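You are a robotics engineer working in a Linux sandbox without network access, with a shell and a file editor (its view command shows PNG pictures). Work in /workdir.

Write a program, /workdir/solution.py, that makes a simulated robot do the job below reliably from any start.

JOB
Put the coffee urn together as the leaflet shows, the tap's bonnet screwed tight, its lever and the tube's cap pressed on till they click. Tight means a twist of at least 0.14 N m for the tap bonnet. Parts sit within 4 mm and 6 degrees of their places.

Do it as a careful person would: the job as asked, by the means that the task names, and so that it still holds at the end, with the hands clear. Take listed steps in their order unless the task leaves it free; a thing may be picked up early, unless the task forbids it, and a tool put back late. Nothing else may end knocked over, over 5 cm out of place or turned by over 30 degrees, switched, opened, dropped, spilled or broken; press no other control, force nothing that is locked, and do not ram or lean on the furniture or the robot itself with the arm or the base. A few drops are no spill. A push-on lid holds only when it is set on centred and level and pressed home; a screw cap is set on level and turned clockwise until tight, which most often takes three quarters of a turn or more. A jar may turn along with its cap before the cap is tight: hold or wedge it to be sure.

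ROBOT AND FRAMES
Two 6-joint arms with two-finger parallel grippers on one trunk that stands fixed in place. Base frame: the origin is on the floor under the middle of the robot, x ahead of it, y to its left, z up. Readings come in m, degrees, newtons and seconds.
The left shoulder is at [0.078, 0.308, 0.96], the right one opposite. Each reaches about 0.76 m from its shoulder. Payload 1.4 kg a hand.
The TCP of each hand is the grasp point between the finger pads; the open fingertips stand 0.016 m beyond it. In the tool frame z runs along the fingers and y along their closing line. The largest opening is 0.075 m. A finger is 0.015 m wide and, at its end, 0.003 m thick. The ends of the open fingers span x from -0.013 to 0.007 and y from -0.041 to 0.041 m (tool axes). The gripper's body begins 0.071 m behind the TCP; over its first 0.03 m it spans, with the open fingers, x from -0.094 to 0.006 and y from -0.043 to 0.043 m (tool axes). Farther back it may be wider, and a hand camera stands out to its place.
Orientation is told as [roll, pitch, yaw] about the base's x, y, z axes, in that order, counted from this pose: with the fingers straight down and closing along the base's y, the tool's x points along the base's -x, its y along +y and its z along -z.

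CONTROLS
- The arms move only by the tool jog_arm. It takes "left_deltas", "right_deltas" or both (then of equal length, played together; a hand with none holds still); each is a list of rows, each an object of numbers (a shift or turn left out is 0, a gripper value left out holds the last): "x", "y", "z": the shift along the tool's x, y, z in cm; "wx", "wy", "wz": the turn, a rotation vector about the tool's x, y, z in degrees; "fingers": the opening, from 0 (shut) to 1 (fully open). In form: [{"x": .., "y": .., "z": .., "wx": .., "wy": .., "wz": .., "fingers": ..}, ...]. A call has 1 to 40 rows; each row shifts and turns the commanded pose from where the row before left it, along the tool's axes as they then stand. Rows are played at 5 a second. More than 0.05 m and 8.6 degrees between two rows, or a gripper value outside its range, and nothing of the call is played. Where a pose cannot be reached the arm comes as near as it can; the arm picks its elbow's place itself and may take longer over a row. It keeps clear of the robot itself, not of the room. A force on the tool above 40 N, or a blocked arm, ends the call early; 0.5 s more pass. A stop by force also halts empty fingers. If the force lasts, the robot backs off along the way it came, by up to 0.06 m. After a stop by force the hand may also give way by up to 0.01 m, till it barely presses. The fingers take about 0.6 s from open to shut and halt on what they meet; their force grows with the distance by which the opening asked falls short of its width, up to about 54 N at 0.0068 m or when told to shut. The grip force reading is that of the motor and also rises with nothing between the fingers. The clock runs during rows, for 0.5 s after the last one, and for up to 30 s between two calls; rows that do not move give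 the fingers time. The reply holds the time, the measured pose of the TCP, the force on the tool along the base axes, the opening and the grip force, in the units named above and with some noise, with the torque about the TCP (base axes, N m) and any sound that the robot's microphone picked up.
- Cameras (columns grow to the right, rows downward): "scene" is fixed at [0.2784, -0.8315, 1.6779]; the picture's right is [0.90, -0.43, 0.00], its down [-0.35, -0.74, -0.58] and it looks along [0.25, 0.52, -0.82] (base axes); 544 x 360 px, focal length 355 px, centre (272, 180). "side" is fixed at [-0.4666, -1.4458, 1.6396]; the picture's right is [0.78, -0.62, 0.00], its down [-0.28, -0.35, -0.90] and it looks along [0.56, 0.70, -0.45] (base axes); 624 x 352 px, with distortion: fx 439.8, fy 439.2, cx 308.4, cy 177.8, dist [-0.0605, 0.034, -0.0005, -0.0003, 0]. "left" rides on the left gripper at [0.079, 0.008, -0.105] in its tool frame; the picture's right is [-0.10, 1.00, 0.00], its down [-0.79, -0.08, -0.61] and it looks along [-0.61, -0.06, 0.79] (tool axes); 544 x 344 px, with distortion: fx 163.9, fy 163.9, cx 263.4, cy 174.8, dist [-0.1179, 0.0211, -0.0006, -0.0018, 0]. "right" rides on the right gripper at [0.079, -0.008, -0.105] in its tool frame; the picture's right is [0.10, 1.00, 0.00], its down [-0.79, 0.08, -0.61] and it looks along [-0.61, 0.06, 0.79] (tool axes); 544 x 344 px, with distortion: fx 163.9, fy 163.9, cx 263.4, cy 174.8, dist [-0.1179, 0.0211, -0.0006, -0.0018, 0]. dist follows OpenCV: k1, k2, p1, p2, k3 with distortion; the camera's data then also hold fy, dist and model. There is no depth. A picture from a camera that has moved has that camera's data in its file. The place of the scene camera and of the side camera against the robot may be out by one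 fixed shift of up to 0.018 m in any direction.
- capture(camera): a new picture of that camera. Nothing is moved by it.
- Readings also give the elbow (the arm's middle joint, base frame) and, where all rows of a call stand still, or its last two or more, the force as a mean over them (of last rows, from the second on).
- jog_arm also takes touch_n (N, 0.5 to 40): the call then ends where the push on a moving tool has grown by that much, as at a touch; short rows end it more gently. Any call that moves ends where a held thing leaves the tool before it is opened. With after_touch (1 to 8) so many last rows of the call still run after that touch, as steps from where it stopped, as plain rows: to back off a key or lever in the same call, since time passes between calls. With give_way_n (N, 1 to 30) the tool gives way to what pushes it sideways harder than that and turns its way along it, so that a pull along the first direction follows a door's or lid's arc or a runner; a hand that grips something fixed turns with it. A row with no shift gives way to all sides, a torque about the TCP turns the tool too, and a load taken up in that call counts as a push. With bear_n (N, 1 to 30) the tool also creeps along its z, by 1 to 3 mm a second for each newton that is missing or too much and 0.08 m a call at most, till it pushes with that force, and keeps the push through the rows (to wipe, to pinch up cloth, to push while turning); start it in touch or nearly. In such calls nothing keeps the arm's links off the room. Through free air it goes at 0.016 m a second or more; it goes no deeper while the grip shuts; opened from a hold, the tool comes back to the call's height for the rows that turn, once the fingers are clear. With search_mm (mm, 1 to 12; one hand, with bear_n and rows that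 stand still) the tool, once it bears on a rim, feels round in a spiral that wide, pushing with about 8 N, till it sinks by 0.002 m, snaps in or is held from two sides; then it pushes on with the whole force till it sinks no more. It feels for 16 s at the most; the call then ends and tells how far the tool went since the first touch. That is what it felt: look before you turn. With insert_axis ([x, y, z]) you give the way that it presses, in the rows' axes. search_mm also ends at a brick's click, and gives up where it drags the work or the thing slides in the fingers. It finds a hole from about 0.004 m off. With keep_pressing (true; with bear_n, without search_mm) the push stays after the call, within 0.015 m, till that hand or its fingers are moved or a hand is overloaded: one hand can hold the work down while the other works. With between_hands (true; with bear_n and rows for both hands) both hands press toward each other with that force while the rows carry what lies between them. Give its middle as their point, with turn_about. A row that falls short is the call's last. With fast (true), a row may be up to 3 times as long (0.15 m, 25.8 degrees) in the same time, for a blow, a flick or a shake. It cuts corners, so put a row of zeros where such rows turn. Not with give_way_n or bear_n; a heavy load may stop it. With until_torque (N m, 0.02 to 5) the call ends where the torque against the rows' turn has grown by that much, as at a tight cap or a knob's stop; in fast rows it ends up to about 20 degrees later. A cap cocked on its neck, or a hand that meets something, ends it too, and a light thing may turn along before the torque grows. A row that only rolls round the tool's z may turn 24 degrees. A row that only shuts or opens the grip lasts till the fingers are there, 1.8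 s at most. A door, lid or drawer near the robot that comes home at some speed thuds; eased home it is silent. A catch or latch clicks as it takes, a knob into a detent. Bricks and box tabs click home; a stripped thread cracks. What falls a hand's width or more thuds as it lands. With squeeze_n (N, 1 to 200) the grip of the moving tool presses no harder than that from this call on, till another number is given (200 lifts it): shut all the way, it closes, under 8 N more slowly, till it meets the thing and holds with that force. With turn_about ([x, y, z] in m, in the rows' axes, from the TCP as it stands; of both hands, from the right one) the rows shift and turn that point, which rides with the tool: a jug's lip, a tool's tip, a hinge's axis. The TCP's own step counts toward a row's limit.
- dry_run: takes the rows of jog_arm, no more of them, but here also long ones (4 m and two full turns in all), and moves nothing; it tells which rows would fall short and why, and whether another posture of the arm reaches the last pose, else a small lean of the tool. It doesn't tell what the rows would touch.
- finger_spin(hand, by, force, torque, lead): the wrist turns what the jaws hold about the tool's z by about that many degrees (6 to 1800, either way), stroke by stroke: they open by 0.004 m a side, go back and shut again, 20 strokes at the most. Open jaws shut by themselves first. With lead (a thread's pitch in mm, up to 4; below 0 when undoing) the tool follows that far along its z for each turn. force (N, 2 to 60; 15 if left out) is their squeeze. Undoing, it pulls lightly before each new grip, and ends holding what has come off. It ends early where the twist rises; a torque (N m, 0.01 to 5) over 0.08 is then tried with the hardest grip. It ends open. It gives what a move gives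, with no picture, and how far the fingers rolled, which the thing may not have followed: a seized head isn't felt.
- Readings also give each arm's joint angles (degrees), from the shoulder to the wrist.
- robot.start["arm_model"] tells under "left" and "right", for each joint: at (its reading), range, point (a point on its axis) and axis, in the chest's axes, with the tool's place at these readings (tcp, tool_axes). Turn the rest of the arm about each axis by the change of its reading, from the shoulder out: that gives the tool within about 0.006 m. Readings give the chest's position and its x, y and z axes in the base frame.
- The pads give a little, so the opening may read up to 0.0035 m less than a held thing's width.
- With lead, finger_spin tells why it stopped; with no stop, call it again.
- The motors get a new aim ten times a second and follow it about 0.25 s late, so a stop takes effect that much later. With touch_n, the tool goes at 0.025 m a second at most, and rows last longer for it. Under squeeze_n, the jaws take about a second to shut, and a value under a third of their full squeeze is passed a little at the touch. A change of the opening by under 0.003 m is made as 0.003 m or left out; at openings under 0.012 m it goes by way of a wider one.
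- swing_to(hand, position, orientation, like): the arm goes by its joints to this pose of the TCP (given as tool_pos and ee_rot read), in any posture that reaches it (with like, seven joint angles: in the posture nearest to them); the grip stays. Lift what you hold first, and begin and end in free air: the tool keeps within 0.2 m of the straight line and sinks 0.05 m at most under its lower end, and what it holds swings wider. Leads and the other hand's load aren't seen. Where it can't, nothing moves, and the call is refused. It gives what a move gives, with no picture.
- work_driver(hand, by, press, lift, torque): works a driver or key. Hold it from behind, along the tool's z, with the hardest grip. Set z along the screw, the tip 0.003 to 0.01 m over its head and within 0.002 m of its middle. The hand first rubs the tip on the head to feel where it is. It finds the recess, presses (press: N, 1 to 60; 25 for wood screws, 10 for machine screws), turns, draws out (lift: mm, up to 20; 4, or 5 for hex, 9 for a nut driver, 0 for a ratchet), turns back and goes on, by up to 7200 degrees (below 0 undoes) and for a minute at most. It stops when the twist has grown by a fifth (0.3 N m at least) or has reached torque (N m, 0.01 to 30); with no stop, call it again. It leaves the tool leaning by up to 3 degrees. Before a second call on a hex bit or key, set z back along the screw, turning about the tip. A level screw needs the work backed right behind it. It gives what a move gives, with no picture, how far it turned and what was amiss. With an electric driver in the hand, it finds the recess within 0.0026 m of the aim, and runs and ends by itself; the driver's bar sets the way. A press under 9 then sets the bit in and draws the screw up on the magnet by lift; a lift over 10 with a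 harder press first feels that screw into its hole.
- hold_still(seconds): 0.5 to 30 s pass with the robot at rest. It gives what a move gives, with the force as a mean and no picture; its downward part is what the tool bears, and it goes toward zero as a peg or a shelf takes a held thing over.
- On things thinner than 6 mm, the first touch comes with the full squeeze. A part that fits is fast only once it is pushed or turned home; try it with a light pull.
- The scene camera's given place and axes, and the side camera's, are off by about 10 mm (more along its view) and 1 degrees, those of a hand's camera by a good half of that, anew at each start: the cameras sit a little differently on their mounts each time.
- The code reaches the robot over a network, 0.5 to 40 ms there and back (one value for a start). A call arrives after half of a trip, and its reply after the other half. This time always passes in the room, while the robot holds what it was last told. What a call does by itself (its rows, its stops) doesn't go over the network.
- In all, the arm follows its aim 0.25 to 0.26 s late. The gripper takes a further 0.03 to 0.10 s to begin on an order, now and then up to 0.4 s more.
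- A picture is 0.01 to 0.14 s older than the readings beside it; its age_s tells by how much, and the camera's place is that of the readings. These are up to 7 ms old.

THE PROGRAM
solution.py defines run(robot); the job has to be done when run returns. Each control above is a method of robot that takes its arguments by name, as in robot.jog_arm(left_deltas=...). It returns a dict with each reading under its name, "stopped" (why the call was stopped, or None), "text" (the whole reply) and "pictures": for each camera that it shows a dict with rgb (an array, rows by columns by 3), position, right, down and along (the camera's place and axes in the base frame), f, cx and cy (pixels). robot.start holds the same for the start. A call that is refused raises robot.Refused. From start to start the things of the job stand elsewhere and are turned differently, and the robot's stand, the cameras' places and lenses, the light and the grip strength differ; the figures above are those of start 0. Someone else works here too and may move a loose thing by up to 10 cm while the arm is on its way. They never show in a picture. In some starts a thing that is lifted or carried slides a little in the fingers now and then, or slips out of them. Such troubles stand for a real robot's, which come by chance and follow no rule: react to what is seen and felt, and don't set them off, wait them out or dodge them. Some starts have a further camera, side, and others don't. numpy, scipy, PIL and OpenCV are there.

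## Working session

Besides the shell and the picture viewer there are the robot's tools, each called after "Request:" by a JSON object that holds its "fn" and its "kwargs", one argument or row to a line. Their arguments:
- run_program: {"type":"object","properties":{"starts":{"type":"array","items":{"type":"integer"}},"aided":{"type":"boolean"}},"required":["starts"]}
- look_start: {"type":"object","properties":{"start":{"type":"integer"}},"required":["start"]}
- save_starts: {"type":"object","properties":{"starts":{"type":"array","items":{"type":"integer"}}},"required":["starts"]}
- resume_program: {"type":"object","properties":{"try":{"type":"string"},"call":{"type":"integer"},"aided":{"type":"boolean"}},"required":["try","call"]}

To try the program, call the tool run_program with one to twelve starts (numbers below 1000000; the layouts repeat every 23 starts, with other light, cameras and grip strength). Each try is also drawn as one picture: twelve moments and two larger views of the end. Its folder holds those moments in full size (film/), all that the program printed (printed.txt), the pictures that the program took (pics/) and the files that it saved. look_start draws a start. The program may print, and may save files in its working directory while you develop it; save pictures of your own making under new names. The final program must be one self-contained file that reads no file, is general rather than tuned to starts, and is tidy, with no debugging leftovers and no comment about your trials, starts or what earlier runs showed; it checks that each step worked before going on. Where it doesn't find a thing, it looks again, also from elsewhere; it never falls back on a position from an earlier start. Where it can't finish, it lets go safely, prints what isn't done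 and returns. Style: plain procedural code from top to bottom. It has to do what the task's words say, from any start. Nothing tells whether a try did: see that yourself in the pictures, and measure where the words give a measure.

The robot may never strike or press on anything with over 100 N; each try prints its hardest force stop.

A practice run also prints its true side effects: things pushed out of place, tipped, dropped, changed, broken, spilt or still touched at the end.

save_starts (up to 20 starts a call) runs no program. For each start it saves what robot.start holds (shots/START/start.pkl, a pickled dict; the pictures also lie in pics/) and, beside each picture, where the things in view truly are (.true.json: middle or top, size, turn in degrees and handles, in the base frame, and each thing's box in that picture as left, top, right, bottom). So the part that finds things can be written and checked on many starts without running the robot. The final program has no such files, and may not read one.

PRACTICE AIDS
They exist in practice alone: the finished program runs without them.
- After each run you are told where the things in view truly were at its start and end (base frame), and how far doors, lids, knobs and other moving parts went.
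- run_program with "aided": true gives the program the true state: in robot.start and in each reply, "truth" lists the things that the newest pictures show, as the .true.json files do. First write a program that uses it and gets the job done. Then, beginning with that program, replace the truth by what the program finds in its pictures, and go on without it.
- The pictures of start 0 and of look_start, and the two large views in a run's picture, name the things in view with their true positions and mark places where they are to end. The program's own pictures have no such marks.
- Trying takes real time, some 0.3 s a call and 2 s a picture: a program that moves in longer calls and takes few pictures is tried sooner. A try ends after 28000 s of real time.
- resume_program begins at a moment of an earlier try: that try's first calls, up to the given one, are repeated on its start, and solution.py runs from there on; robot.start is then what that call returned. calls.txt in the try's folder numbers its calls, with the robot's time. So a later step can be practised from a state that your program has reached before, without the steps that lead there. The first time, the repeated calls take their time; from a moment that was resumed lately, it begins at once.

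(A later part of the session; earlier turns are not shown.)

```bash
cd /workdir && cat dev/tools.py dev/load.py dev/shp.py dev/shp2.py dev/ks.py dev/ks.sh dev/nt.sh dev/dbg.py dev/lg.py dev/tl.py; ls runs
```

```text
# ---- development helpers (exec'd after the source parts)
import pickle, time
np.set_printoptions(precision=4, suppress=True, linewidth=170)
LOG, SHOTS, TRUTH = [], [], {}
_call = call
def note_truth(r):
    t = r.get('truth')
    if t:
        for x in (t if isinstance(t, list) else t['things']): TRUTH[x['name']] = x
def call(control, **k):
    r = _call(control, **k); note_truth(r)
    LOG.append((len(LOG) + 1, control, k, {a: b for a, b in r.items() if a != 'pictures'}))
    if control == 'capture':
        p = dict(r['pictures'][k['camera']])
        p.update(cam=k['camera'], n=len(LOG), tag=NOW.get('tag', ''), read={a: b for a, b in NOW['reading'].items() if a not in ('pictures', 'truth', 'text', 'arm_model')}, truth=dict(TRUTH), held=dict(HELD), on=dict(ON), bent=dict(BENT), pose={a: b.copy() for a, b in POSE.items()})
        SHOTS.append(p)
    return r
def shot(cam, tag=''):
    NOW['tag'] = tag; return call('capture', camera=cam)['pictures'][cam]
def true_pose(t):
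    c = np.array(t['centre'], float); y = t['yaw']
    if t['name'] == URN:
        y -= 90; c[:2] -= 0.04184 * np.array([np.cos(np.radians(y)), np.sin(np.radians(y))])
    return standing(c[0], c[1], y, t['foot_top_z'][0])
def use_truth():
    for n, t in TRUTH.items():
        if n in SHAPES and n not in HELD.values(): believe(n, true_pose(t), doubt(0.5, 0.2, 0.1, 0.5))
def show(hand, tag=''):
    r = NOW['reading']
    extra = [l for l in r['text'].split('\n') if not l.startswith(('left_', 'right_', 'chest', 'time', 'left joints', 'right joints'))]
    print(len(LOG), tag, 't', r['time'], 'p', reading(hand, 'tool_pos'), 'F', r.get(hand + '_mean force', r[hand + '_ft_force']), 'T', r[hand + '_torque'], 'w', r[hand + '_gripper_width'], r[hand + '_gripper_force'], (r['stopped'] or '')[:60], [e for e in extra if not e.startswith('stopped')])
def tr(n):
    t = TRUTH[n]; print('   truth', n, true_pose(t)[:3, 3], 'yaw', t['yaw'], 'tilt', t.get('tilt'), t['foot_top_z'])
def experiment(robot, main):
    begin(robot); note_truth(robot.start)
    try: main()
    finally: pickle.dump(dict(log=LOG, shots=SHOTS, start=dict(robot.start)), open('data.pkl', 'wb'))
CAM0 = {h: np.array(m) for h, m in dict(
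    left=[[-0.10, -0.79, -0.61, 0.0794], [1.0, -0.08, -0.06, 0.0068], [0, -0.61, 0.79, -0.1034], [0, 0, 0, 1]],
    right=[[0.10, -0.79, -0.61, 0.080], [1.0, 0.08, 0.06, -0.0067], [0, -0.61, 0.79, -0.105], [0, 0, 0, 1]]).items()}
def rand_view(hand, target, dist, margin=0.035, pitch=(-15, 65), down=(0, 90), n=3000, spread=0.5):
    "a random free pose from which the target is in the clear part of the picture"
    R = RANDOM
    ax = pointing(bearing(target - shoulder(hand)) + R.uniform(-110, 110, n), R.uniform(*pitch, n), R.normal(0, 18, n))
    d = unit(np.c_[R.uniform(-spread, spread, n), R.uniform(-0.7, -0.05, n), np.ones(n)]) * R.uniform(*dist, n)[:, None]
    p = carry(CAM0[hand], d); off = np.einsum('nij,nj->ni', ax[:, :3, :3], p)
    look = np.einsum('nij,nj->ni', ax[:, :3, :3], unit(p - CAM0[hand][:3, 3])); el = np.degrees(np.arcsin(-look[:, 2]))
    ax[:, :3, 3] = target - off; q = joints_for(hand, ax)
    ok = (slack(q) > 3) & (el > down[0]) & (el < down[1]); q = q[ok]
    if len(q): q = q[clearance(hand, q, room(hand), tool_balls(hand)) > margin]
    if not len(q): return None
    q = q[:4]; return q[np.argmin(np.abs(q - angles(hand)).max(1))]
def visit(hand, target, dist, tag, **k):
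    q = rand_view(hand, np.array(target), dist, **k)
    if q is None: print('no view', tag); return
    try: travel(hand, q, 0.03)
    except Trouble as e: print(tag, e); return
    jog(hand, [{}]); shot(hand, tag); use_truth()

def draw(picture, names=None, k=2.0, gamma=0.75):
    im = cv2.resize(np.clip((picture['rgb'] / 255.) ** gamma * 255, 0, 255).astype(np.uint8), None, fx=k, fy=k, interpolation=cv2.INTER_CUBIC)
    hand = ON[picture['camera']]
    for n in (names or [n for n in SHAPES if n in POSE] + ([hand] if hand else [])):
        pose = inverse(pose_of(picture['camera'])) @ pose_of(n)
        S_ = finger_edges(picture['width']) if n in SIDE else edge_samples(SHAPES[n], 3 * max(length(pose[:3, 3]), 0.1) / picture['f'])
        P, _, sh = outline(S_, pose)
        if n not in SIDE: sh = edge_scores(picture, S_, pose, 1)[1] & unhidden(picture, n, S_, pose)
        for u in project(picture, carry(pose, P))[sh]: cv2.circle(im, tuple(((u + .5) * k * 16 - 8).astype(int)), 12, (255, 0, 255), -1, cv2.LINE_AA, 4)
    return im
class Fake:
    class Refused(Exception): pass
    def __init__(s, start): s.start = start
def mont(ims, out='/workdir/pics/a.png', cols=3, scale=1.0, labels=None):
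    import sys; sys.path.insert(0, '/workdir/dev'); import mont as M; M.mont(ims, out, cols, scale, labels)

# ---- overlays, checkpoints
import os
VERB = dict(fit=[], on=True, base=0)
_trial = trial
def trial(picture, name, *a, **k):
    f = _trial(picture, name, *a, **k); VERB['last'] = f; return f
_observe = observe
def observe(picture, name, *a, **k):
    r = _observe(picture, name, *a, **k); f = VERB.get('last'); VERB['pic'] = picture
    if f: VERB['fit'].append('%s%s %.2f/%d/%.0f' % ('' if r else '!', name.split()[-1], f['share'], f['count'], f['surprise']))
    return r
def ncall(): return VERB['base'] + len(LOG)
def note(*a):
    with open('notes.txt', 'a') as f: print(ncall(), '%.0fs' % NOW['reading']['time'], *a, file=f)
_look = look
def look(hand, *first, **k):
    VERB['fit'].clear(); r = _look(hand, *first, **k)
    os.makedirs('dbg', exist_ok=True); p = VERB['pic']
    cv2.imwrite('dbg/%04d.png' % ncall(), np.vstack([draw(p), cv2.resize(np.clip((p['rgb'] / 255.) ** .75 * 255, 0, 255).astype(np.uint8), None, fx=2, fy=2, interpolation=cv2.INTER_CUBIC)])[..., ::-1])
    extra = ''
    if hand in HELD and HELD[hand] in TRUTH and 'truth' in NOW['reading']:
        n = HELD[hand]; t = TRUTH[n]; P = pose_of(n); mid = carry(P, np.array([[0, 0, SKINS[n][:, 2].max() / 2]]))[0]
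        extra = '| held err %s tilt est %.1f true %s' % (np.round(1000 * (np.array(t['centre']) - mid), 1), np.degrees(np.arccos(min(1, P[2, 2]))), t.get('tilt'))
    note('look', hand, ' '.join(VERB['fit']), extra); return r
def checkpoint():
    pickle.dump(dict(NOW={a: b for a, b in NOW.items() if a not in ('robot', 'reading')}, POSE=POSE, ON=ON, BENT=BENT, HELD=HELD, TRUTH=TRUTH), open('ck%04d.pkl' % ncall(), 'wb'))
def restore(run, n, robot=None):
    d = pickle.load(open(glob.glob(f'/workdir/runs/{run}*/ck{n:04d}.pkl')[0], 'rb')); VERB['base'] = n
    for a, b in d.items(): globals()[a].update(b)
    if robot is not None:
        NOW['robot'] = robot; take_readings(robot.start); note_truth(robot.start)
def resume(robot, run, n, main):
    restore(run, n, robot)
    try: main()
    finally: pickle.dump(dict(log=LOG, shots=SHOTS, start=dict(robot.start)), open('data.pkl', 'wb'))
import glob
def rel(name, to=None):
    "true place of a thing in the urn's true axes (mm)"
    t = TRUTH[name]; U = true_pose(TRUTH[URN]); c = carry(inverse(U), np.array([t['centre']]))[0]
    return '%s true in urn %s z %s tilt %s yaw %.0f' % (name, np.round(1000 * c[:2], 1), np.round(1000 * (np.array(t['foot_top_z']) - TABLE), 1), t.get('tilt'), wrap(t['yaw'] - TRUTH[URN]['yaw']))
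def est(name):
    P = relative(URN, name)[0]; return '%s est in urn %s tilt %.1f' % (name, np.round(1000 * P[:3, 3], 1), np.degrees(np.arccos(min(1, P[2, 2]))))

# ---- step notes
def both(name):
    return (est(name) + ' | ' + rel(name)[len(name) + 1:]) if name in TRUTH and URN in TRUTH and name in POSE else (est(name) if name in POSE and URN in POSE else name)
def state(hand):
    r = NOW['reading']; heard = [l for l in r['text'].split('\n') if l.startswith('heard')]
    return 'F %s w %.1f %s %s' % (r.get(hand + '_ft_force'), 1000 * opening(hand), (r.get('stopped') or '')[:50], heard or '')
def wrap_note(fname, after):
    f = globals()[fname]
    def g(*a, **k):
        held = dict(HELD); r = f(*a, **k); after(held, r, *a, **k); return r
    globals()[fname] = g
def urn_note():
    return 'urn est %s %.0f' % (POSE[URN][:2, 3], bearing(POSE[URN][:, 0])) + (' true %s %.0f tilt %s' % (true_pose(TRUTH[URN])[:2, 3], wrap(TRUTH[URN]['yaw'] - 90), TRUTH[URN].get('tilt')) if URN in TRUTH else '')
if not os.environ.get('KIN'):
    wrap_note('take', lambda held, r, hand, name, hold: note('TAKEN', hand, 'pitch %.0f' % np.degrees(np.arccos(-hold[2, 2])), both(name), state(hand)))
    wrap_note('lower', lambda held, r, hand, goal: note('lowered', 'left %.1f' % (1000 * (tool_pose(hand) - goal)[2, 3]), both(HELD[hand]) if hand in HELD else '', state(hand)))
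    wrap_note('let_go', lambda held, r, hand, carrier: note('LET GO', both(held[hand])))
    wrap_note('haul', lambda held, r, hand, hold, width, path: note('HAULED', hand, width, 'planned', path[-1][:2, 3], '%.0f' % bearing(path[-1][:, 0]), urn_note()))
    wrap_note('press_home', lambda held, r, hand: note('pressed', r, both(HELD[hand]), state(hand)))
    wrap_note('orbit', lambda held, r, hand, name, deg, *a, **k: note('orbit %.0f went %.0f' % (deg, r[0]), r[1], both(name), reading(hand, 'torque')) if deg < 0 else None)
    wrap_note('draw_near', lambda held, r, name: note('DRAWN', r, both(name)))
    _recover = recover
    def recover(trouble):
        import traceback
        checkpoint(); note('TROUBLE', repr(trouble), [f.name for f in traceback.extract_tb(trouble.__traceback__) if f.name != 'g'], [state(h) for h in SIDE]); _recover(trouble)
        note('RECOVERED', [n for n in SHAPES if n not in POSE], [(n, TRUTH[n]['centre'], TRUTH[n].get('tilt')) for n in trouble.args if n in TRUTH])
    _find = find
    def find(name, pictures):
        old = POSE.get(name); _find(name, pictures)
        if 'table' in NOW: note('FIND', name, None if old is None else old[:2, 3], '->', POSE[name][:2, 3] if name in POSE else None, 'true', true_pose(TRUTH[name])[:2, 3] if name in TRUTH else '?')
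    wrap_note('put_in', lambda held, r, hand: checkpoint())
    wrap_note('bring_urn_near', lambda held, r, *a: checkpoint())
    wrap_note('survey', lambda held, r: (note('SURVEY', urn_note(), [n for n in SHAPES if n not in POSE]), checkpoint()))
def replay(run, ck, n):
    "offline: the filter of a checkpoint, with the picture of call n"
    d = pickle.load(open(glob.glob(f'/workdir/runs/{run}*/data.pkl')[0], 'rb')); restore(run, ck)
    base = len(open(glob.glob(f'/workdir/runs/{run}*/calls.txt')[0]).read().strip().split('\n')) - len(d['log'])
    s = [s for s in d['shots'] if s['n'] + base == n][0]; take_readings(s['read']); TRUTH.update(s['truth'])
    return prepare(s['cam'], s)

_run = run
def full(robot):
    note_truth(robot.start); t0 = time.time()
    try: _run(robot)
    finally:
        note('END', parts_left(), 'real %.0f' % (time.time() - t0))
        for n in SEATS: note('  final', both(n))
        pickle.dump(dict(log=LOG, shots=SHOTS, start=dict(robot.start)), open('data.pkl', 'wb'))
import glob as _g
for _f in sorted(_g.glob('/workdir/src/*.py'))+['/workdir/dev/tools.py']:
    exec(compile(open(_f).read(),_f,'exec'),globals())
# shape refinement: python3 dev/shp.py
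exec(open('/workdir/dev/load.py').read())
def gather(runs,name,every=1,maxd=0.4):
    out=[]
    for run in runs:
      for folder in glob.glob(f'/workdir/runs/{run}*'):
        if not os.path.exists(folder+'/data.pkl'): continue
        d=pickle.load(open(folder+'/data.pkl','rb')); base=len(open(folder+'/calls.txt').read().strip().split('\n'))-len(d['log'])
        cks=sorted(glob.glob(folder+'/ck*.pkl'))
        if not cks: continue
        for s in d['shots'][::every]:
            if s['cam'] not in SIDE or name not in s['pose']: continue
            ck=min(cks,key=lambda c:abs(int(c[-8:-4])-s['n']-base)); D=pickle.load(open(ck,'rb'))
            for a,b in D.items(): globals()[a].update(b)
            NOW['reading']=s['read']
            for h in SIDE: q=joints_for(h,read_tool(h)); NOW[h]=q
            POSE.update(s['pose']); HELD.clear(); HELD.update(s['held'])
            if 'on' in s: ON.update(s['on']); BENT.update(s['bent'])
            else:
              for n in GRIPS:
                ON[n]=None if POSE[n][2,3]>0.7 else (BOARD if n in ON_BOARD and POSE[n][2,3]<0.03 and abs(POSE[n][1,3])<.01 else URN)
              for h,n in HELD.items(): ON[n]=h
            p=prepare(s['cam'],s); E=relative(p['camera'],name)[0]
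            if length(carry(E,SKINS[name])).min()>maxd: continue
            p['state']=pickle.dumps((POSE,ON,BENT,HELD,{h:NOW[h] for h in SIDE})); p['E']=E; p['id']=(folder[-11:],s['n']+base); out.append(p)
    return out
def enter(p):
    a=pickle.loads(p['state'])
    for store,v in zip((POSE,ON,BENT,HELD),a): store.clear(); store.update(v)
    NOW.update(a[4])
def refine(pics,name,make,x,cov,rounds=4,sd=1.0):
    x=np.array(x,float); x0=x.copy(); n=len(x)
    for it in range(rounds):
        SHAPES[name]=make(x); H=np.eye(n)/sd**2; g=(x0-x)/sd**2; shares=[]
        for p in pics:
            enter(p); f=fit(p,name,p['E'],cov)
            if not f or f['share']<0.35 or f['count']<40: continue
            shares.append(f['share']); pose=f['pose']; S_=edge_samples(make(x),0.005)
            keep=edge_scores(p,S_,pose,1)[1]&unhidden(p,name,S_,pose); part={k:v[keep] for k,v in S_.items()}
            if keep.sum()<20: continue
            pl,outw,_=outline(part,pose); px,m=motion_in_picture(p,pose,pl)
            nr=unit(np.einsum("nij,nj->ni",m[...,:3],part["along"]))[:,::-1]*[-1,1]; nr*=np.sign(np.einsum("ni,nij,nj->n",nr,m[...,:3],outw))[:,None]
            off,st=nearest_edges(p,px,nr,part['cue'],3.5); J=[]
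            for k in range(n):
                S2=edge_samples(make(x+1e-4*np.eye(n)[k]),0.005); p2={a:v[keep] for a,v in S2.items()}
                J.append(np.einsum('ni,nij,nj->n',nr,m[...,:3],(p2['place']-part['place'])+(np.abs(p2['radius'])-np.abs(part['radius']))[:,None]*outw)/1e-4)
            A=np.c_[np.einsum("ni,nij->nj",nr,m),np.array(J).T]; w=np.clip((st-.025)/.08,0,1)/(1+(off/1.2)**2)/(0.25+len(off)/100)
            N=(A.T*w)@A; b=(A.T*w)@off; P=np.linalg.inv(N[:6,:6]+np.linalg.inv(cov))
            H+=N[6:,6:]-N[6:,:6]@P@N[:6,6:]; g+=b[6:]-N[6:,:6]@P@b[:6]
        print(np.round(x,1),'share %.3f'%np.mean(shares),'low',np.round(np.sort(shares)[:6],2),len(shares),flush=True); x+=1.4*np.linalg.solve(H,g)
    print('sd',np.round(np.sqrt(np.diag(np.linalg.inv(H))),2)); return x
if __name__=='__main__':
    pics=gather(['018','024','025','026','027'],URN,2); print(len(pics))
    old=SHAPES[URN]; 
    def make(x):
        R,z,rho,br,by,bz,pr,px,pz=x
        return [tube(R+rho,z-rho,z+rho,86,bead=ANY)]+old[1:11]+[tube(br,-25,25,at=shift(0,s*by/1000,bz/1000)@ALONG_X,sides=DARK) for s in (-1,1)]+[
            tube(pr,-13,13,at=shift(k*px/1000,s*0.102,pz/1000)@ALONG_Y,sides=DARK) for s in (-1,1) for k in (-1,1)]
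    print('old',np.mean([f['share'] for p in pics for _ in [enter(p)] for f in [fit(p,URN,p['E'],doubt(2,2,.5,.5))] if f and f['count']>=40]))
    refine(pics,URN,make,[89.5,258,2.2,6,123,215,4.5,31,215],doubt(2,2,.5,.5),6,2)
__name__='x'; exec(open('/workdir/dev/shp.py').read())
import sys
which=sys.argv[1]
if which=='urn':
    pics=gather(['011','012','014','017','018','024','025','026','027'],URN,3); print(len(pics)); old=SHAPES[URN]
    def make(x):
        R,z,rho,br,by,bz,px,baseR,baseH,tx,tR,t0,t1,sR,s0=x; T=shift(tx/1000)
        return [tube(R+rho,z-rho,z+rho,86,bead=ANY),old[1],tube(baseR,0,baseH,sides=DARK,bottom=DARK,collar=DARK),
          tube(tR,t0,t1,11,at=T,sides=DARK,top=DARK),tube(sR,s0,66,at=T,sides=DARK,bottom=DARK)]+old[5:11]+[tube(br,-25,25,at=shift(0,s*by/1000,bz/1000)@ALONG_X,sides=DARK) for s in (-1,1)]+[
            tube(br,-13,13,at=shift(k*px/1000,s*0.102,bz/1000)@ALONG_Y,sides=DARK) for s in (-1,1) for k in (-1,1)]
    refine(pics,URN,make,[90.6,258.9,1.4,6.1,122.3,215.7,31,93.4,53,165.01,15.3,73,114,6.5,46.4],doubt(2,2,.5,.5),5,1)
if which=='basket':
    pics=gather(['017','018','024','025','026','027'],BASKET,1,0.25); print(len(pics)); old=SHAPES[BASKET]
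    print('old',np.mean([f['share'] for p in pics for _ in [enter(p)] for f in [fit(p,BASKET,p['E'],doubt(2,2,.5,.5))] if f and f['count']>=40]))
    def make(x):
        R,z,rho,wr,w0,hr,hz=x
        return [tube(R+rho,z-rho,z+rho,66,bead=ANY),tube(wr,w0,59,66,sides=ANY,bottom=ANY),old[2],tube(9,3,hz,hr,hole=DARK)]
    refine(pics,BASKET,make,[69.4,61.3,1.3,69.3,1.5,5.2,70.5],doubt(2,2,.5,.5),5,1)
if which=='basket2':
    pics=[p for p in gather(['017','018','024','025','026','027'],BASKET,1,0.25) if p['E'][:3,2]@unit(-p['E'][:3,3])>0.45]; print(len(pics)); old=SHAPES[BASKET]
    def make(x):
        R,z,b,hr,hz=x
        return [tube(R,z-2.5,z,b,lip=ANY,hole=DARK),old[1],old[2],tube(9,3,hz,hr,hole=DARK)]
    refine(pics,BASKET,make,[70.6,62.5,67.7,4.8,70.3],doubt(2,2,.5,.5),5,1)
if which=='lid':
    pics=gather(['026'],LID,1,0.2); print(len(pics)); old=SHAPES[LID]
    def make(x):
        R,z,kr,k0,k1=x
        return [tube(R,0,z,lip=ANY)]+old[1:4]+[tube(kr,k0,k1,**all_round(DARK))]
    refine(pics,LID,make,[94.3,11.6,16.9,33.4,48],doubt(2,2,.5,.5),5,1)
if which=='tube':
    pics=[p for p in gather(['028_start8','028_start11','018'],GLASS,1,0.13) if p['held'].get(p['cam'])==GLASS or length(p['E'][:3,3])<0.22]; print(len(pics))
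    def make(x):
        return [tube(x[0],0,175,sides=BLUE,top=BLUE,bottom=BLUE)]+[tube(x[0],z-x[1],z+x[1],band=RED) for z in x[2:]]
    SHAPES[GLASS]=make([6,.7,30,55,80,105,130])
    ims=[]
    for p in pics[:40:4]:
        enter(p); f=fit(p,GLASS,p['E'],doubt(.5,.5,.3,.3),[tube(6,0,175,sides=BLUE,top=BLUE)])
        if not f: continue
        pose=f['pose']; eye=inverse(pose)[:3,3]; z=np.arange(0,175,.5)/1000; d=unit(eye*[1,1,0])*.006
        c=colours(p['fine'],project(p,carry(pose,d+z[:,None]*UP))); r=c[:,0]-c[:,1]; r=r-np.median(r)
        pk=[k/2 for k in range(2,348) if r[k]>12 and r[k]==r[max(0,k-12):k+12].max()]; print(p['id'],pk,round(f['share'],2))
# kinematic stand-in: tests the planning only
import os; os.environ["KIN"]="1"
exec(open('/workdir/dev/load.py').read())
import sys, traceback
LAY=pickle.load(open('/workdir/dev/layouts.pkl','rb'))
class Kin:
    class Refused(Exception): pass
    def __init__(s):
        s.T={h:links(h,station(h,45))[3] for h in SIDE}; s.w={h:0.03 for h in SIDE}; s.t=0; s.start=dict(s.read(),pictures={}); s.turned=0
    def read(s,**k):
        r=dict(time=s.t,text='',stopped=None)
        for h in SIDE:
            T=s.T[h]; e=Rotation.from_matrix((T@turn('y',180))[:3,:3]).as_euler('xyz',degrees=True)
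            r.update({h+'_tool_pos':T[:3,3],h+'_ee_rot':e,h+'_gripper_width':s.w[h],h+'_joint angles':np.insert(joints_for(h,T),2,0)})
        r.update(k); return r
    def jog_arm(s,**k):
        for h in SIDE:
            for row in k.get(h+'_deltas',()):
                d=np.array([row.get(a,0) for a in ('x','y','z','wx','wy','wz')],float)
                if length(d[:3])>5 or length(d[3:])>8.6: print('   ROW TOO LONG',d)
                s.T[h]=s.T[h]@nudge(np.r_[d[:3]/100,np.radians(d[3:])]); s.t+=0.2
                if slack(joints_for(h,s.T[h]))<-1: print('   OUT OF REACH',h,joints_for(h,s.T[h])); raise RuntimeError
                if 'fingers' in row: s.w[h]=row['fingers']*OPEN or NOW['w']
        s.t+=0.5
        if 'until_torque' in k:
            s.turned+=sum(length(np.array([r.get(a,0) for a in('wx','wy','wz')])) for h in SIDE for r in k.get(h+'_deltas',())); EV.append('.')
            if s.turned>1080: return s.read(stopped='torque')
        return s.read(text='heard: snap' if 'bear_n' in k else '')
EV=[]
def look(hand,*first,**k): return {n:True for n in first}
def take_stock(): pass
def press_home(hand): return True
def recover(t): raise t
def check_hold(hand): pass
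_approach=approach
def approach(hand,name,hold,width):
    NOW['w']=width-0.016; _approach(hand,name,hold,width)
    EV.append('%s:%s%.0f'%(hand[0].upper(),name.split()[-1][:4],np.degrees(np.arccos(-(pose_of(name)@hold)[2,2]))))
_haul=haul
def haul(hand,hold,width,path):
    _haul(hand,hold,width,path); EV.append('(%s %.2f %.2f %.0f)'%('tap' if width>.02 else 'handle',*POSE[URN][:2,3],bearing(POSE[URN][:,0]))); TR.append(path)
_set_down=set_down
def set_down(hand,spot): _set_down(hand,spot); EV.append('(down %.2f %.2f)'%tuple(spot[:2,3]))
_dn=draw_near
def draw_near(n):
    r=_dn(n); EV.append('(drawn %s %s)'%(r,POSE[n][:2,3].round(2))); return r
_orbit=orbit
def orbit(hand,name,degrees,drop=0.0,**k):
    went,st=_orbit(hand,name,degrees,drop,**k)
    return (-5 if st else went),st
TR=[]
def setup(s,jit=0):
    robot=Kin(); begin(robot); EV.clear(); TR.clear()
    R=np.random.default_rng(s); G=standing(*R.normal(0,0.015*jit,2),R.normal(0,2*jit),0)
    for n,p in LAY[s%23].items(): believe(n,G@p,doubt(.5,.2,.1,.5))
    for n,p in ON_BOARD.items(): believe(n,p,doubt(.5,.2,.1,.5),BOARD)
    note_the_table(); return robot
def survey(): pass
_begin=begin
if __name__=='__main__':
  for s in eval(sys.argv[1]):
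    begin=_begin; robot=setup(s,s>=23); t0=time.time(); begin=lambda r:None
    try: run(robot); res='ok'
    except Exception as e: res='FAIL %r'%e; (traceback.print_exc(limit=-3) if not isinstance(e,Trouble) else 0)
    print(s,res,'%.0fs sim %.0fs cpu'%(robot.t,time.time()-t0),' '.join(EV).replace('. ','.'),flush=True)
#!/bin/bash
export OMP_NUM_THREADS=1 OPENBLAS_NUM_THREADS=1
cd /workdir
timeout 560 python3 dev/ks.py "range($1,$2,2)" > /tmp/k0.txt 2>&1 &
timeout 560 python3 dev/ks.py "range($1+1,$2,2)" > /tmp/k1.txt 2>&1
wait; cat /tmp/k0.txt /tmp/k1.txt
#!/bin/bash
# dev/nt.sh RUN [from to] : notes; without a range the looks are left out
f=$(ls -d /workdir/runs/$1*|head -1)/notes.txt
if [ -z "$2" ]; then grep -v ' look \| orbit \| final ' $f; else awk -v a=$2 -v b=$3 '$1>=a && $1<=b' $f; fi | sed -E 's/ est in urn//; s/true in urn //; s/stopped in row [0-9]+ \([a-z]+ hand\): /!/; s/the force on the to.*//; s/ +/ /g; s/\[ /[/g; s/tap |coffee |sight |pump |urn lid/ /g' | cut -c1-${W:-210}
# python3 dev/dbg.py RUN calls [x0,y0,x1,y1 in 1x px] [cols] [scale] [raw: 0 overlay,1 raw,2 both]
import sys,glob,cv2,numpy as np
sys.path.insert(0,'/workdir/dev');from mont import mont
run=glob.glob('/workdir/runs/'+sys.argv[1]+'*')[0];F=sorted(glob.glob(run+'/dbg/*.png'));N=[int(f[-8:-4]) for f in F]
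want=set(eval('np.r_[%s]'%sys.argv[2]).tolist());c=eval(sys.argv[3]) if len(sys.argv)>3 else (170,60,370,220)
cols=int(sys.argv[4]) if len(sys.argv)>4 else 4;sc=float(sys.argv[5]) if len(sys.argv)>5 else 1;raw=int(sys.argv[6]) if len(sys.argv)>6 else 0
ims=[];L=[]
for f,n in zip(F,N):
    if n in want:
        im=cv2.imread(f)[...,::-1];h=im.shape[0]//2
        for k in ([0,1] if raw==2 else [raw]): ims.append(im[k*h:(k+1)*h][2*c[1]:2*c[3],2*c[0]:2*c[2]]);L.append(n)
mont(ims,'/workdir/pics/a.png',cols,sc,L)
# python3 dev/lg.py RUN a:b [hand]
import pickle,sys,glob,numpy as np
np.set_printoptions(precision=4,suppress=True,linewidth=200)
run=glob.glob('/workdir/runs/'+sys.argv[1]+'*')[0]; d=pickle.load(open(run+'/data.pkl','rb')); a,b=map(int,sys.argv[2].split(':'))
base=len(open(run+'/calls.txt').read().strip().split('\n'))-len(d['log'])
for n,c,k,r in d['log']:
    if a<=n+base<b and c!='capture':
        h='left' if 'left_deltas' in k else 'right'; rows=k.get(h+'_deltas',[]); tot=np.array([[x.get(q,0) for q in ('x','y','z','wx','wy','wz')] for x in rows]).sum(0) if rows else 0
        print(n+base,h[0],len(rows),np.round(tot,1),{x:y for x,y in k.items() if 'deltas' not in x and x!='insert_axis'},[x['fingers'] for x in rows if 'fingers' in x][:1],'p',np.array(r[h+'_tool_pos']),'F',r[h+'_ft_force'],'w',r[h+'_gripper_width'],r[h+'_gripper_force'],(r['stopped'] or '')[:90],[l for l in r['text'].split('\n') if l.startswith('heard')] or '')
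# python3 dev/tl.py RUN name [a:b] : changes of the true pose of a thing
import pickle,sys,glob,numpy as np
run=glob.glob('/workdir/runs/'+sys.argv[1]+'*')[0]; d=pickle.load(open(run+'/data.pkl','rb')); a,b=map(int,(sys.argv[3] if len(sys.argv)>3 else '0:9999').split(':'))
base=len(open(run+'/calls.txt').read().strip().split('\n'))-len(d['log']); last=None
for n,c,k,r in d['log']:
    for t in (r['truth'] if isinstance(r.get('truth'),list) else r.get('truth',{}).get('things',[])):
        key=(t['centre'],t['yaw'],t.get('tilt'))
        if sys.argv[2] in t['name'] and key!=last and a<=n+base<b and not(sys.argv[2]=='urn' and 'lid' in t['name']): print(n+base,*key,t['foot_top_z'],{x:y for x,y in k.items() if 'deltas' not in x}); last=key
003_start15
004_start0
005_start21
006_start21
007_start10
008_start21
008_start5
009_start21
010_start12
010_start13
010_start15
010_start19
010_start22
010_start4
011_start18
012_start18
013_start18
014_start18
015_start18
016_start18
017_start18
018_start18
019_start18
020_start18
021_start18
022_start18
023_start18
024_start18
025_start18
026_start18
027_start18
028_start11
028_start15
028_start3
028_start8
```

View /workdir/start0/pics/000_scene.png

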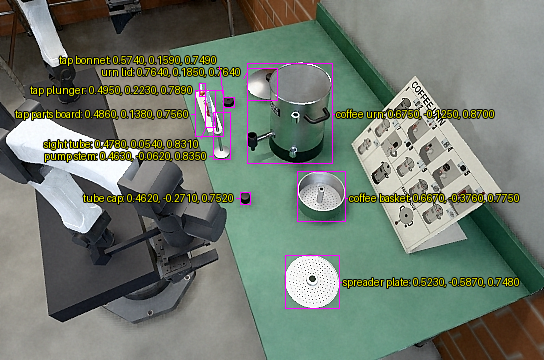

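```bash
cd /workdir && W=200 dev/nt.sh 028_start8; ls runs/028_start8; python3 dev/dbg.py 028_start8 "250:270" "(150,0,400,260)" 4 0.7 1
```

```text
17 25s SURVEY urn est [0.6179 0.0817] 93 true [0.6292 0.0822] 93 tilt 0 []
34 78s HAULED left 0.012 planned [0.5167 0.0252] 115 urn est [0.5184 0.0304] 115 true [0.5297 0.0321] 115 tilt 0
49 100s TAKEN left pitch 30  plunger [359.6 16.7 57.9] tilt 0.4 | [359.8 19.4] z [57. 111.] tilt 0 yaw 59 F [0.3, -0.2, -0.8] w 7.6 
57 110s lowered left 1.3  plunger [164.5 -0.3 81.3] tilt 0.5 | [165.3 2. ] z [82. 136.] tilt 0 yaw 10 F [0.5, -0.5, 0.8] w 7.6 
60 112s LET GO  plunger [164. -0.4 81.6] tilt 0.6 | [165.3 2. ] z [78. 132.] tilt 0 yaw 10
75 131s TAKEN left pitch 30  spring [311.3 46.8 57.3] tilt 0.1 | [312. 49.4] z [56. 72.] tilt 0 yaw 59 F [1.0, -0.1, -0.7] w 16.4 
83 139s lowered left 1.5  spring [165.6 -1.1 116.5] tilt 0.4 | [165.7 0.7] z [115. 132.] tilt 1 yaw 70 F [1.0, -0.8, 0.8] w 16.4 
86 142s LET GO  spring [164.8 -1. 116.6] tilt 0.3 | [165.7 0.7] z [96. 112.] tilt 0 yaw 70
96 155s TROUBLE Missing(' bonnet') ['run', 'fetch', 'take', 'approach', 'expect'] ['F [-0.2, 0.5, 0.4] w 58.4 ', 'F [0.1, -1.2, 0.5] w 13.8 ']
112 180s FIND  bonnet None -> [0.4866 0.3421] true [0.496 0.342]
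112 180s RECOVERED [] [(' bonnet', [0.496, 0.342, 0.749], 0)]
127 201s TAKEN left pitch 25  bonnet [293.2 -101.5 32.6] tilt 0.4 | [294.6 -99.1] z [32. 50.] tilt 0 yaw -111 F [0.3, 0.7, -0.7] w 42.4 
135 211s lowered left 0.6  bonnet [164.2 -1. 108.1] tilt 0.7 | [164.8 -1. ] z [108. 126.] tilt 0 yaw -167 F [0.6, -0.3, -0.9] w 42.4 !
209 343s LET GO  bonnet [166.7 0.8 102.8] tilt 0.5 | [164.4 0.2] z [102. 120.] tilt 0 yaw -164
224 363s TAKEN left pitch 30  lever [262.6 77.1 57.5] tilt 0.3 | [262.9 79. ] z [57. 109.] tilt 0 yaw 59 F [-0.1, -1.6, -1.1] w 19.8 
233 376s lowered left 1.0  lever [165.1 -0.5 125.5] tilt 0.1 | [163.5 0.6] z [125. 178.] tilt 1 yaw 179 F [0.6, -1.1, 0.8] w 19.8 
239 381s pressed True  lever [165.6 -1.3 120. ] tilt 2.9 | [164.4 0.2] z [121. 173.] tilt 1 yaw 179 F [-1.3, 0.0, 3.1] w 19.8 
241 384s LET GO  lever [165.6 -1.3 120. ] tilt 2.9 | [164.8 1.1] z [121. 173.] tilt 0 yaw 179
256 404s TAKEN right pitch 55  tube [213.9 107.3 37.3] tilt 0.2 | [213.8 108.5] z [37. 212.] tilt 0 yaw 58 F [0.1, 0.2, -1.1] w 11.0 
266 422s lowered left 0.5  tube [71.1 99.5 91.4] tilt 0.1 | [70.4 99.2] z [92. 267.] tilt 0 yaw 39 F [-2.0, -1.5, -0.7] w 11.0 
269 424s LET GO  tube [71. 100.1 93.1] tilt 0.2 | [70.9 100.1] z [83. 258.] tilt 0 yaw 39
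284 443s TAKEN left pitch 45 tube cap [105.7 91.6 31.8] tilt 0.6 | [104.2 93.4] z [31. 56.] tilt 1 yaw 80 F [-1.6, 1.6, -2.0] w 28.4 
292 454s lowered left 0.1 tube cap [70.3 100.2 245.1] tilt 0.2 | [67.7 100.5] z [245. 270.] tilt 1 yaw 73 F [-0.2, -0.4, 1.0] w 28.4 
299 461s pressed True tube cap [72.5 100.6 235.8] tilt 1.5 | [69.6 99.3] z [238. 263.] tilt 0 yaw 74 F [-2.7, 3.3, 8.7] w 28.4 
301 464s LET GO tube cap [72.5 100.6 235.8] tilt 1.5 | [69.6 99.3] z [238. 263.] tilt 0 yaw 74
316 481s TAKEN right pitch 45  stem [-172.7 130.6 32.3] tilt 0.2 | [-176.5 126.8] z [32. 222.] tilt 0 yaw -55 F [0.8, -0.1, -1.4] w 8.8 
324 492s lowered left -1.3  stem [-0.8 -0.4 50.7] tilt 0.2 | [-1.1 -0.6] z [50. 241.] tilt 0 yaw -19 F [1.6, 1.0, 0.1] w 8.8 
327 495s LET GO  stem [-1. -0.3 50.6] tilt 0.2 | [-2. -0.2] z [50. 240.] tilt 0 yaw -19
342 514s TAKEN right pitch 50  basket [-242.4 -18.2 28.6] tilt 1.8 | [-243.2 -23.1] z [24. 98.] tilt 2 yaw -89 F [3.9, 0.4, -2.9] w 16.8 
352 530s lowered left -1.2  basket [0.7 -0.6 165.8] tilt 0.2 | [-0.7 0.3] z [164. 234.] tilt 0 yaw -44 F [2.0, 0.1, -1.5] w 16.8 
355 532s LET GO  basket [0.6 -0.5 165.7] tilt 0.2 | [-1.1 -0.6] z [162. 232.] tilt 0 yaw -44
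370 551s TAKEN right pitch 40 spreader plate [-324.9 231.7 33.4] tilt 0.4 | [-331.3 224.1] z [32. 49.] tilt 0 yaw -50 F [-0.5, 0.0, -1.8] w 30.0 
381 566s lowered left 4.3 spreader plate [0.3 -2.5 231.4] tilt 0.8 | [0.4 -4.5] z [232. 248.] tilt 0 yaw -4 F [-2.8, -2.6, -2.1] w 30.0 !
390 573s lowered left 1.0 spreader plate [-0.4 0.4 228. ] tilt 0.1 | [-0.6 -1.9] z [227. 244.] tilt 0 yaw -4 F [1.2, 2.1, 0.2] w 30.0 
393 576s LET GO spreader plate [-0.1 0.2 228.6] tilt 0.3 | [-1.1 -0.6] z [224. 240.] tilt 0 yaw -4
408 595s TAKEN left pitch 45   [337.7 -237.8 29.3] tilt 1.7 | [342.7 -231.4] z [23. 79.] tilt 2 yaw -152 F [3.9, 0.8, -3.8] w 35.2 
417 607s lowered left 0.7   [-0.9 0.7 252.7] tilt 0.0 | [-0.2 -1. ] z [251. 300.] tilt 0 yaw 162 F [2.2, -1.4, -1.1] w 35.2 
420 610s LET GO   [-0.8 -0. 252.5] tilt 0.2 | [-0.2 -1. ] z [251. 299.] tilt 0 yaw 162
421 614s END [] real 903
calls.txt
ck0017.pkl
ck0034.pkl
ck0060.pkl
ck0086.pkl
ck0096.pkl
ck0209.pkl
ck0241.pkl
ck0269.pkl
ck0301.pkl
ck0327.pkl
ck0355.pkl
ck0393.pkl
ck0420.pkl
data.pkl
dbg
film
film.png
notes.txt
pics
printed.txt
solution.py
```

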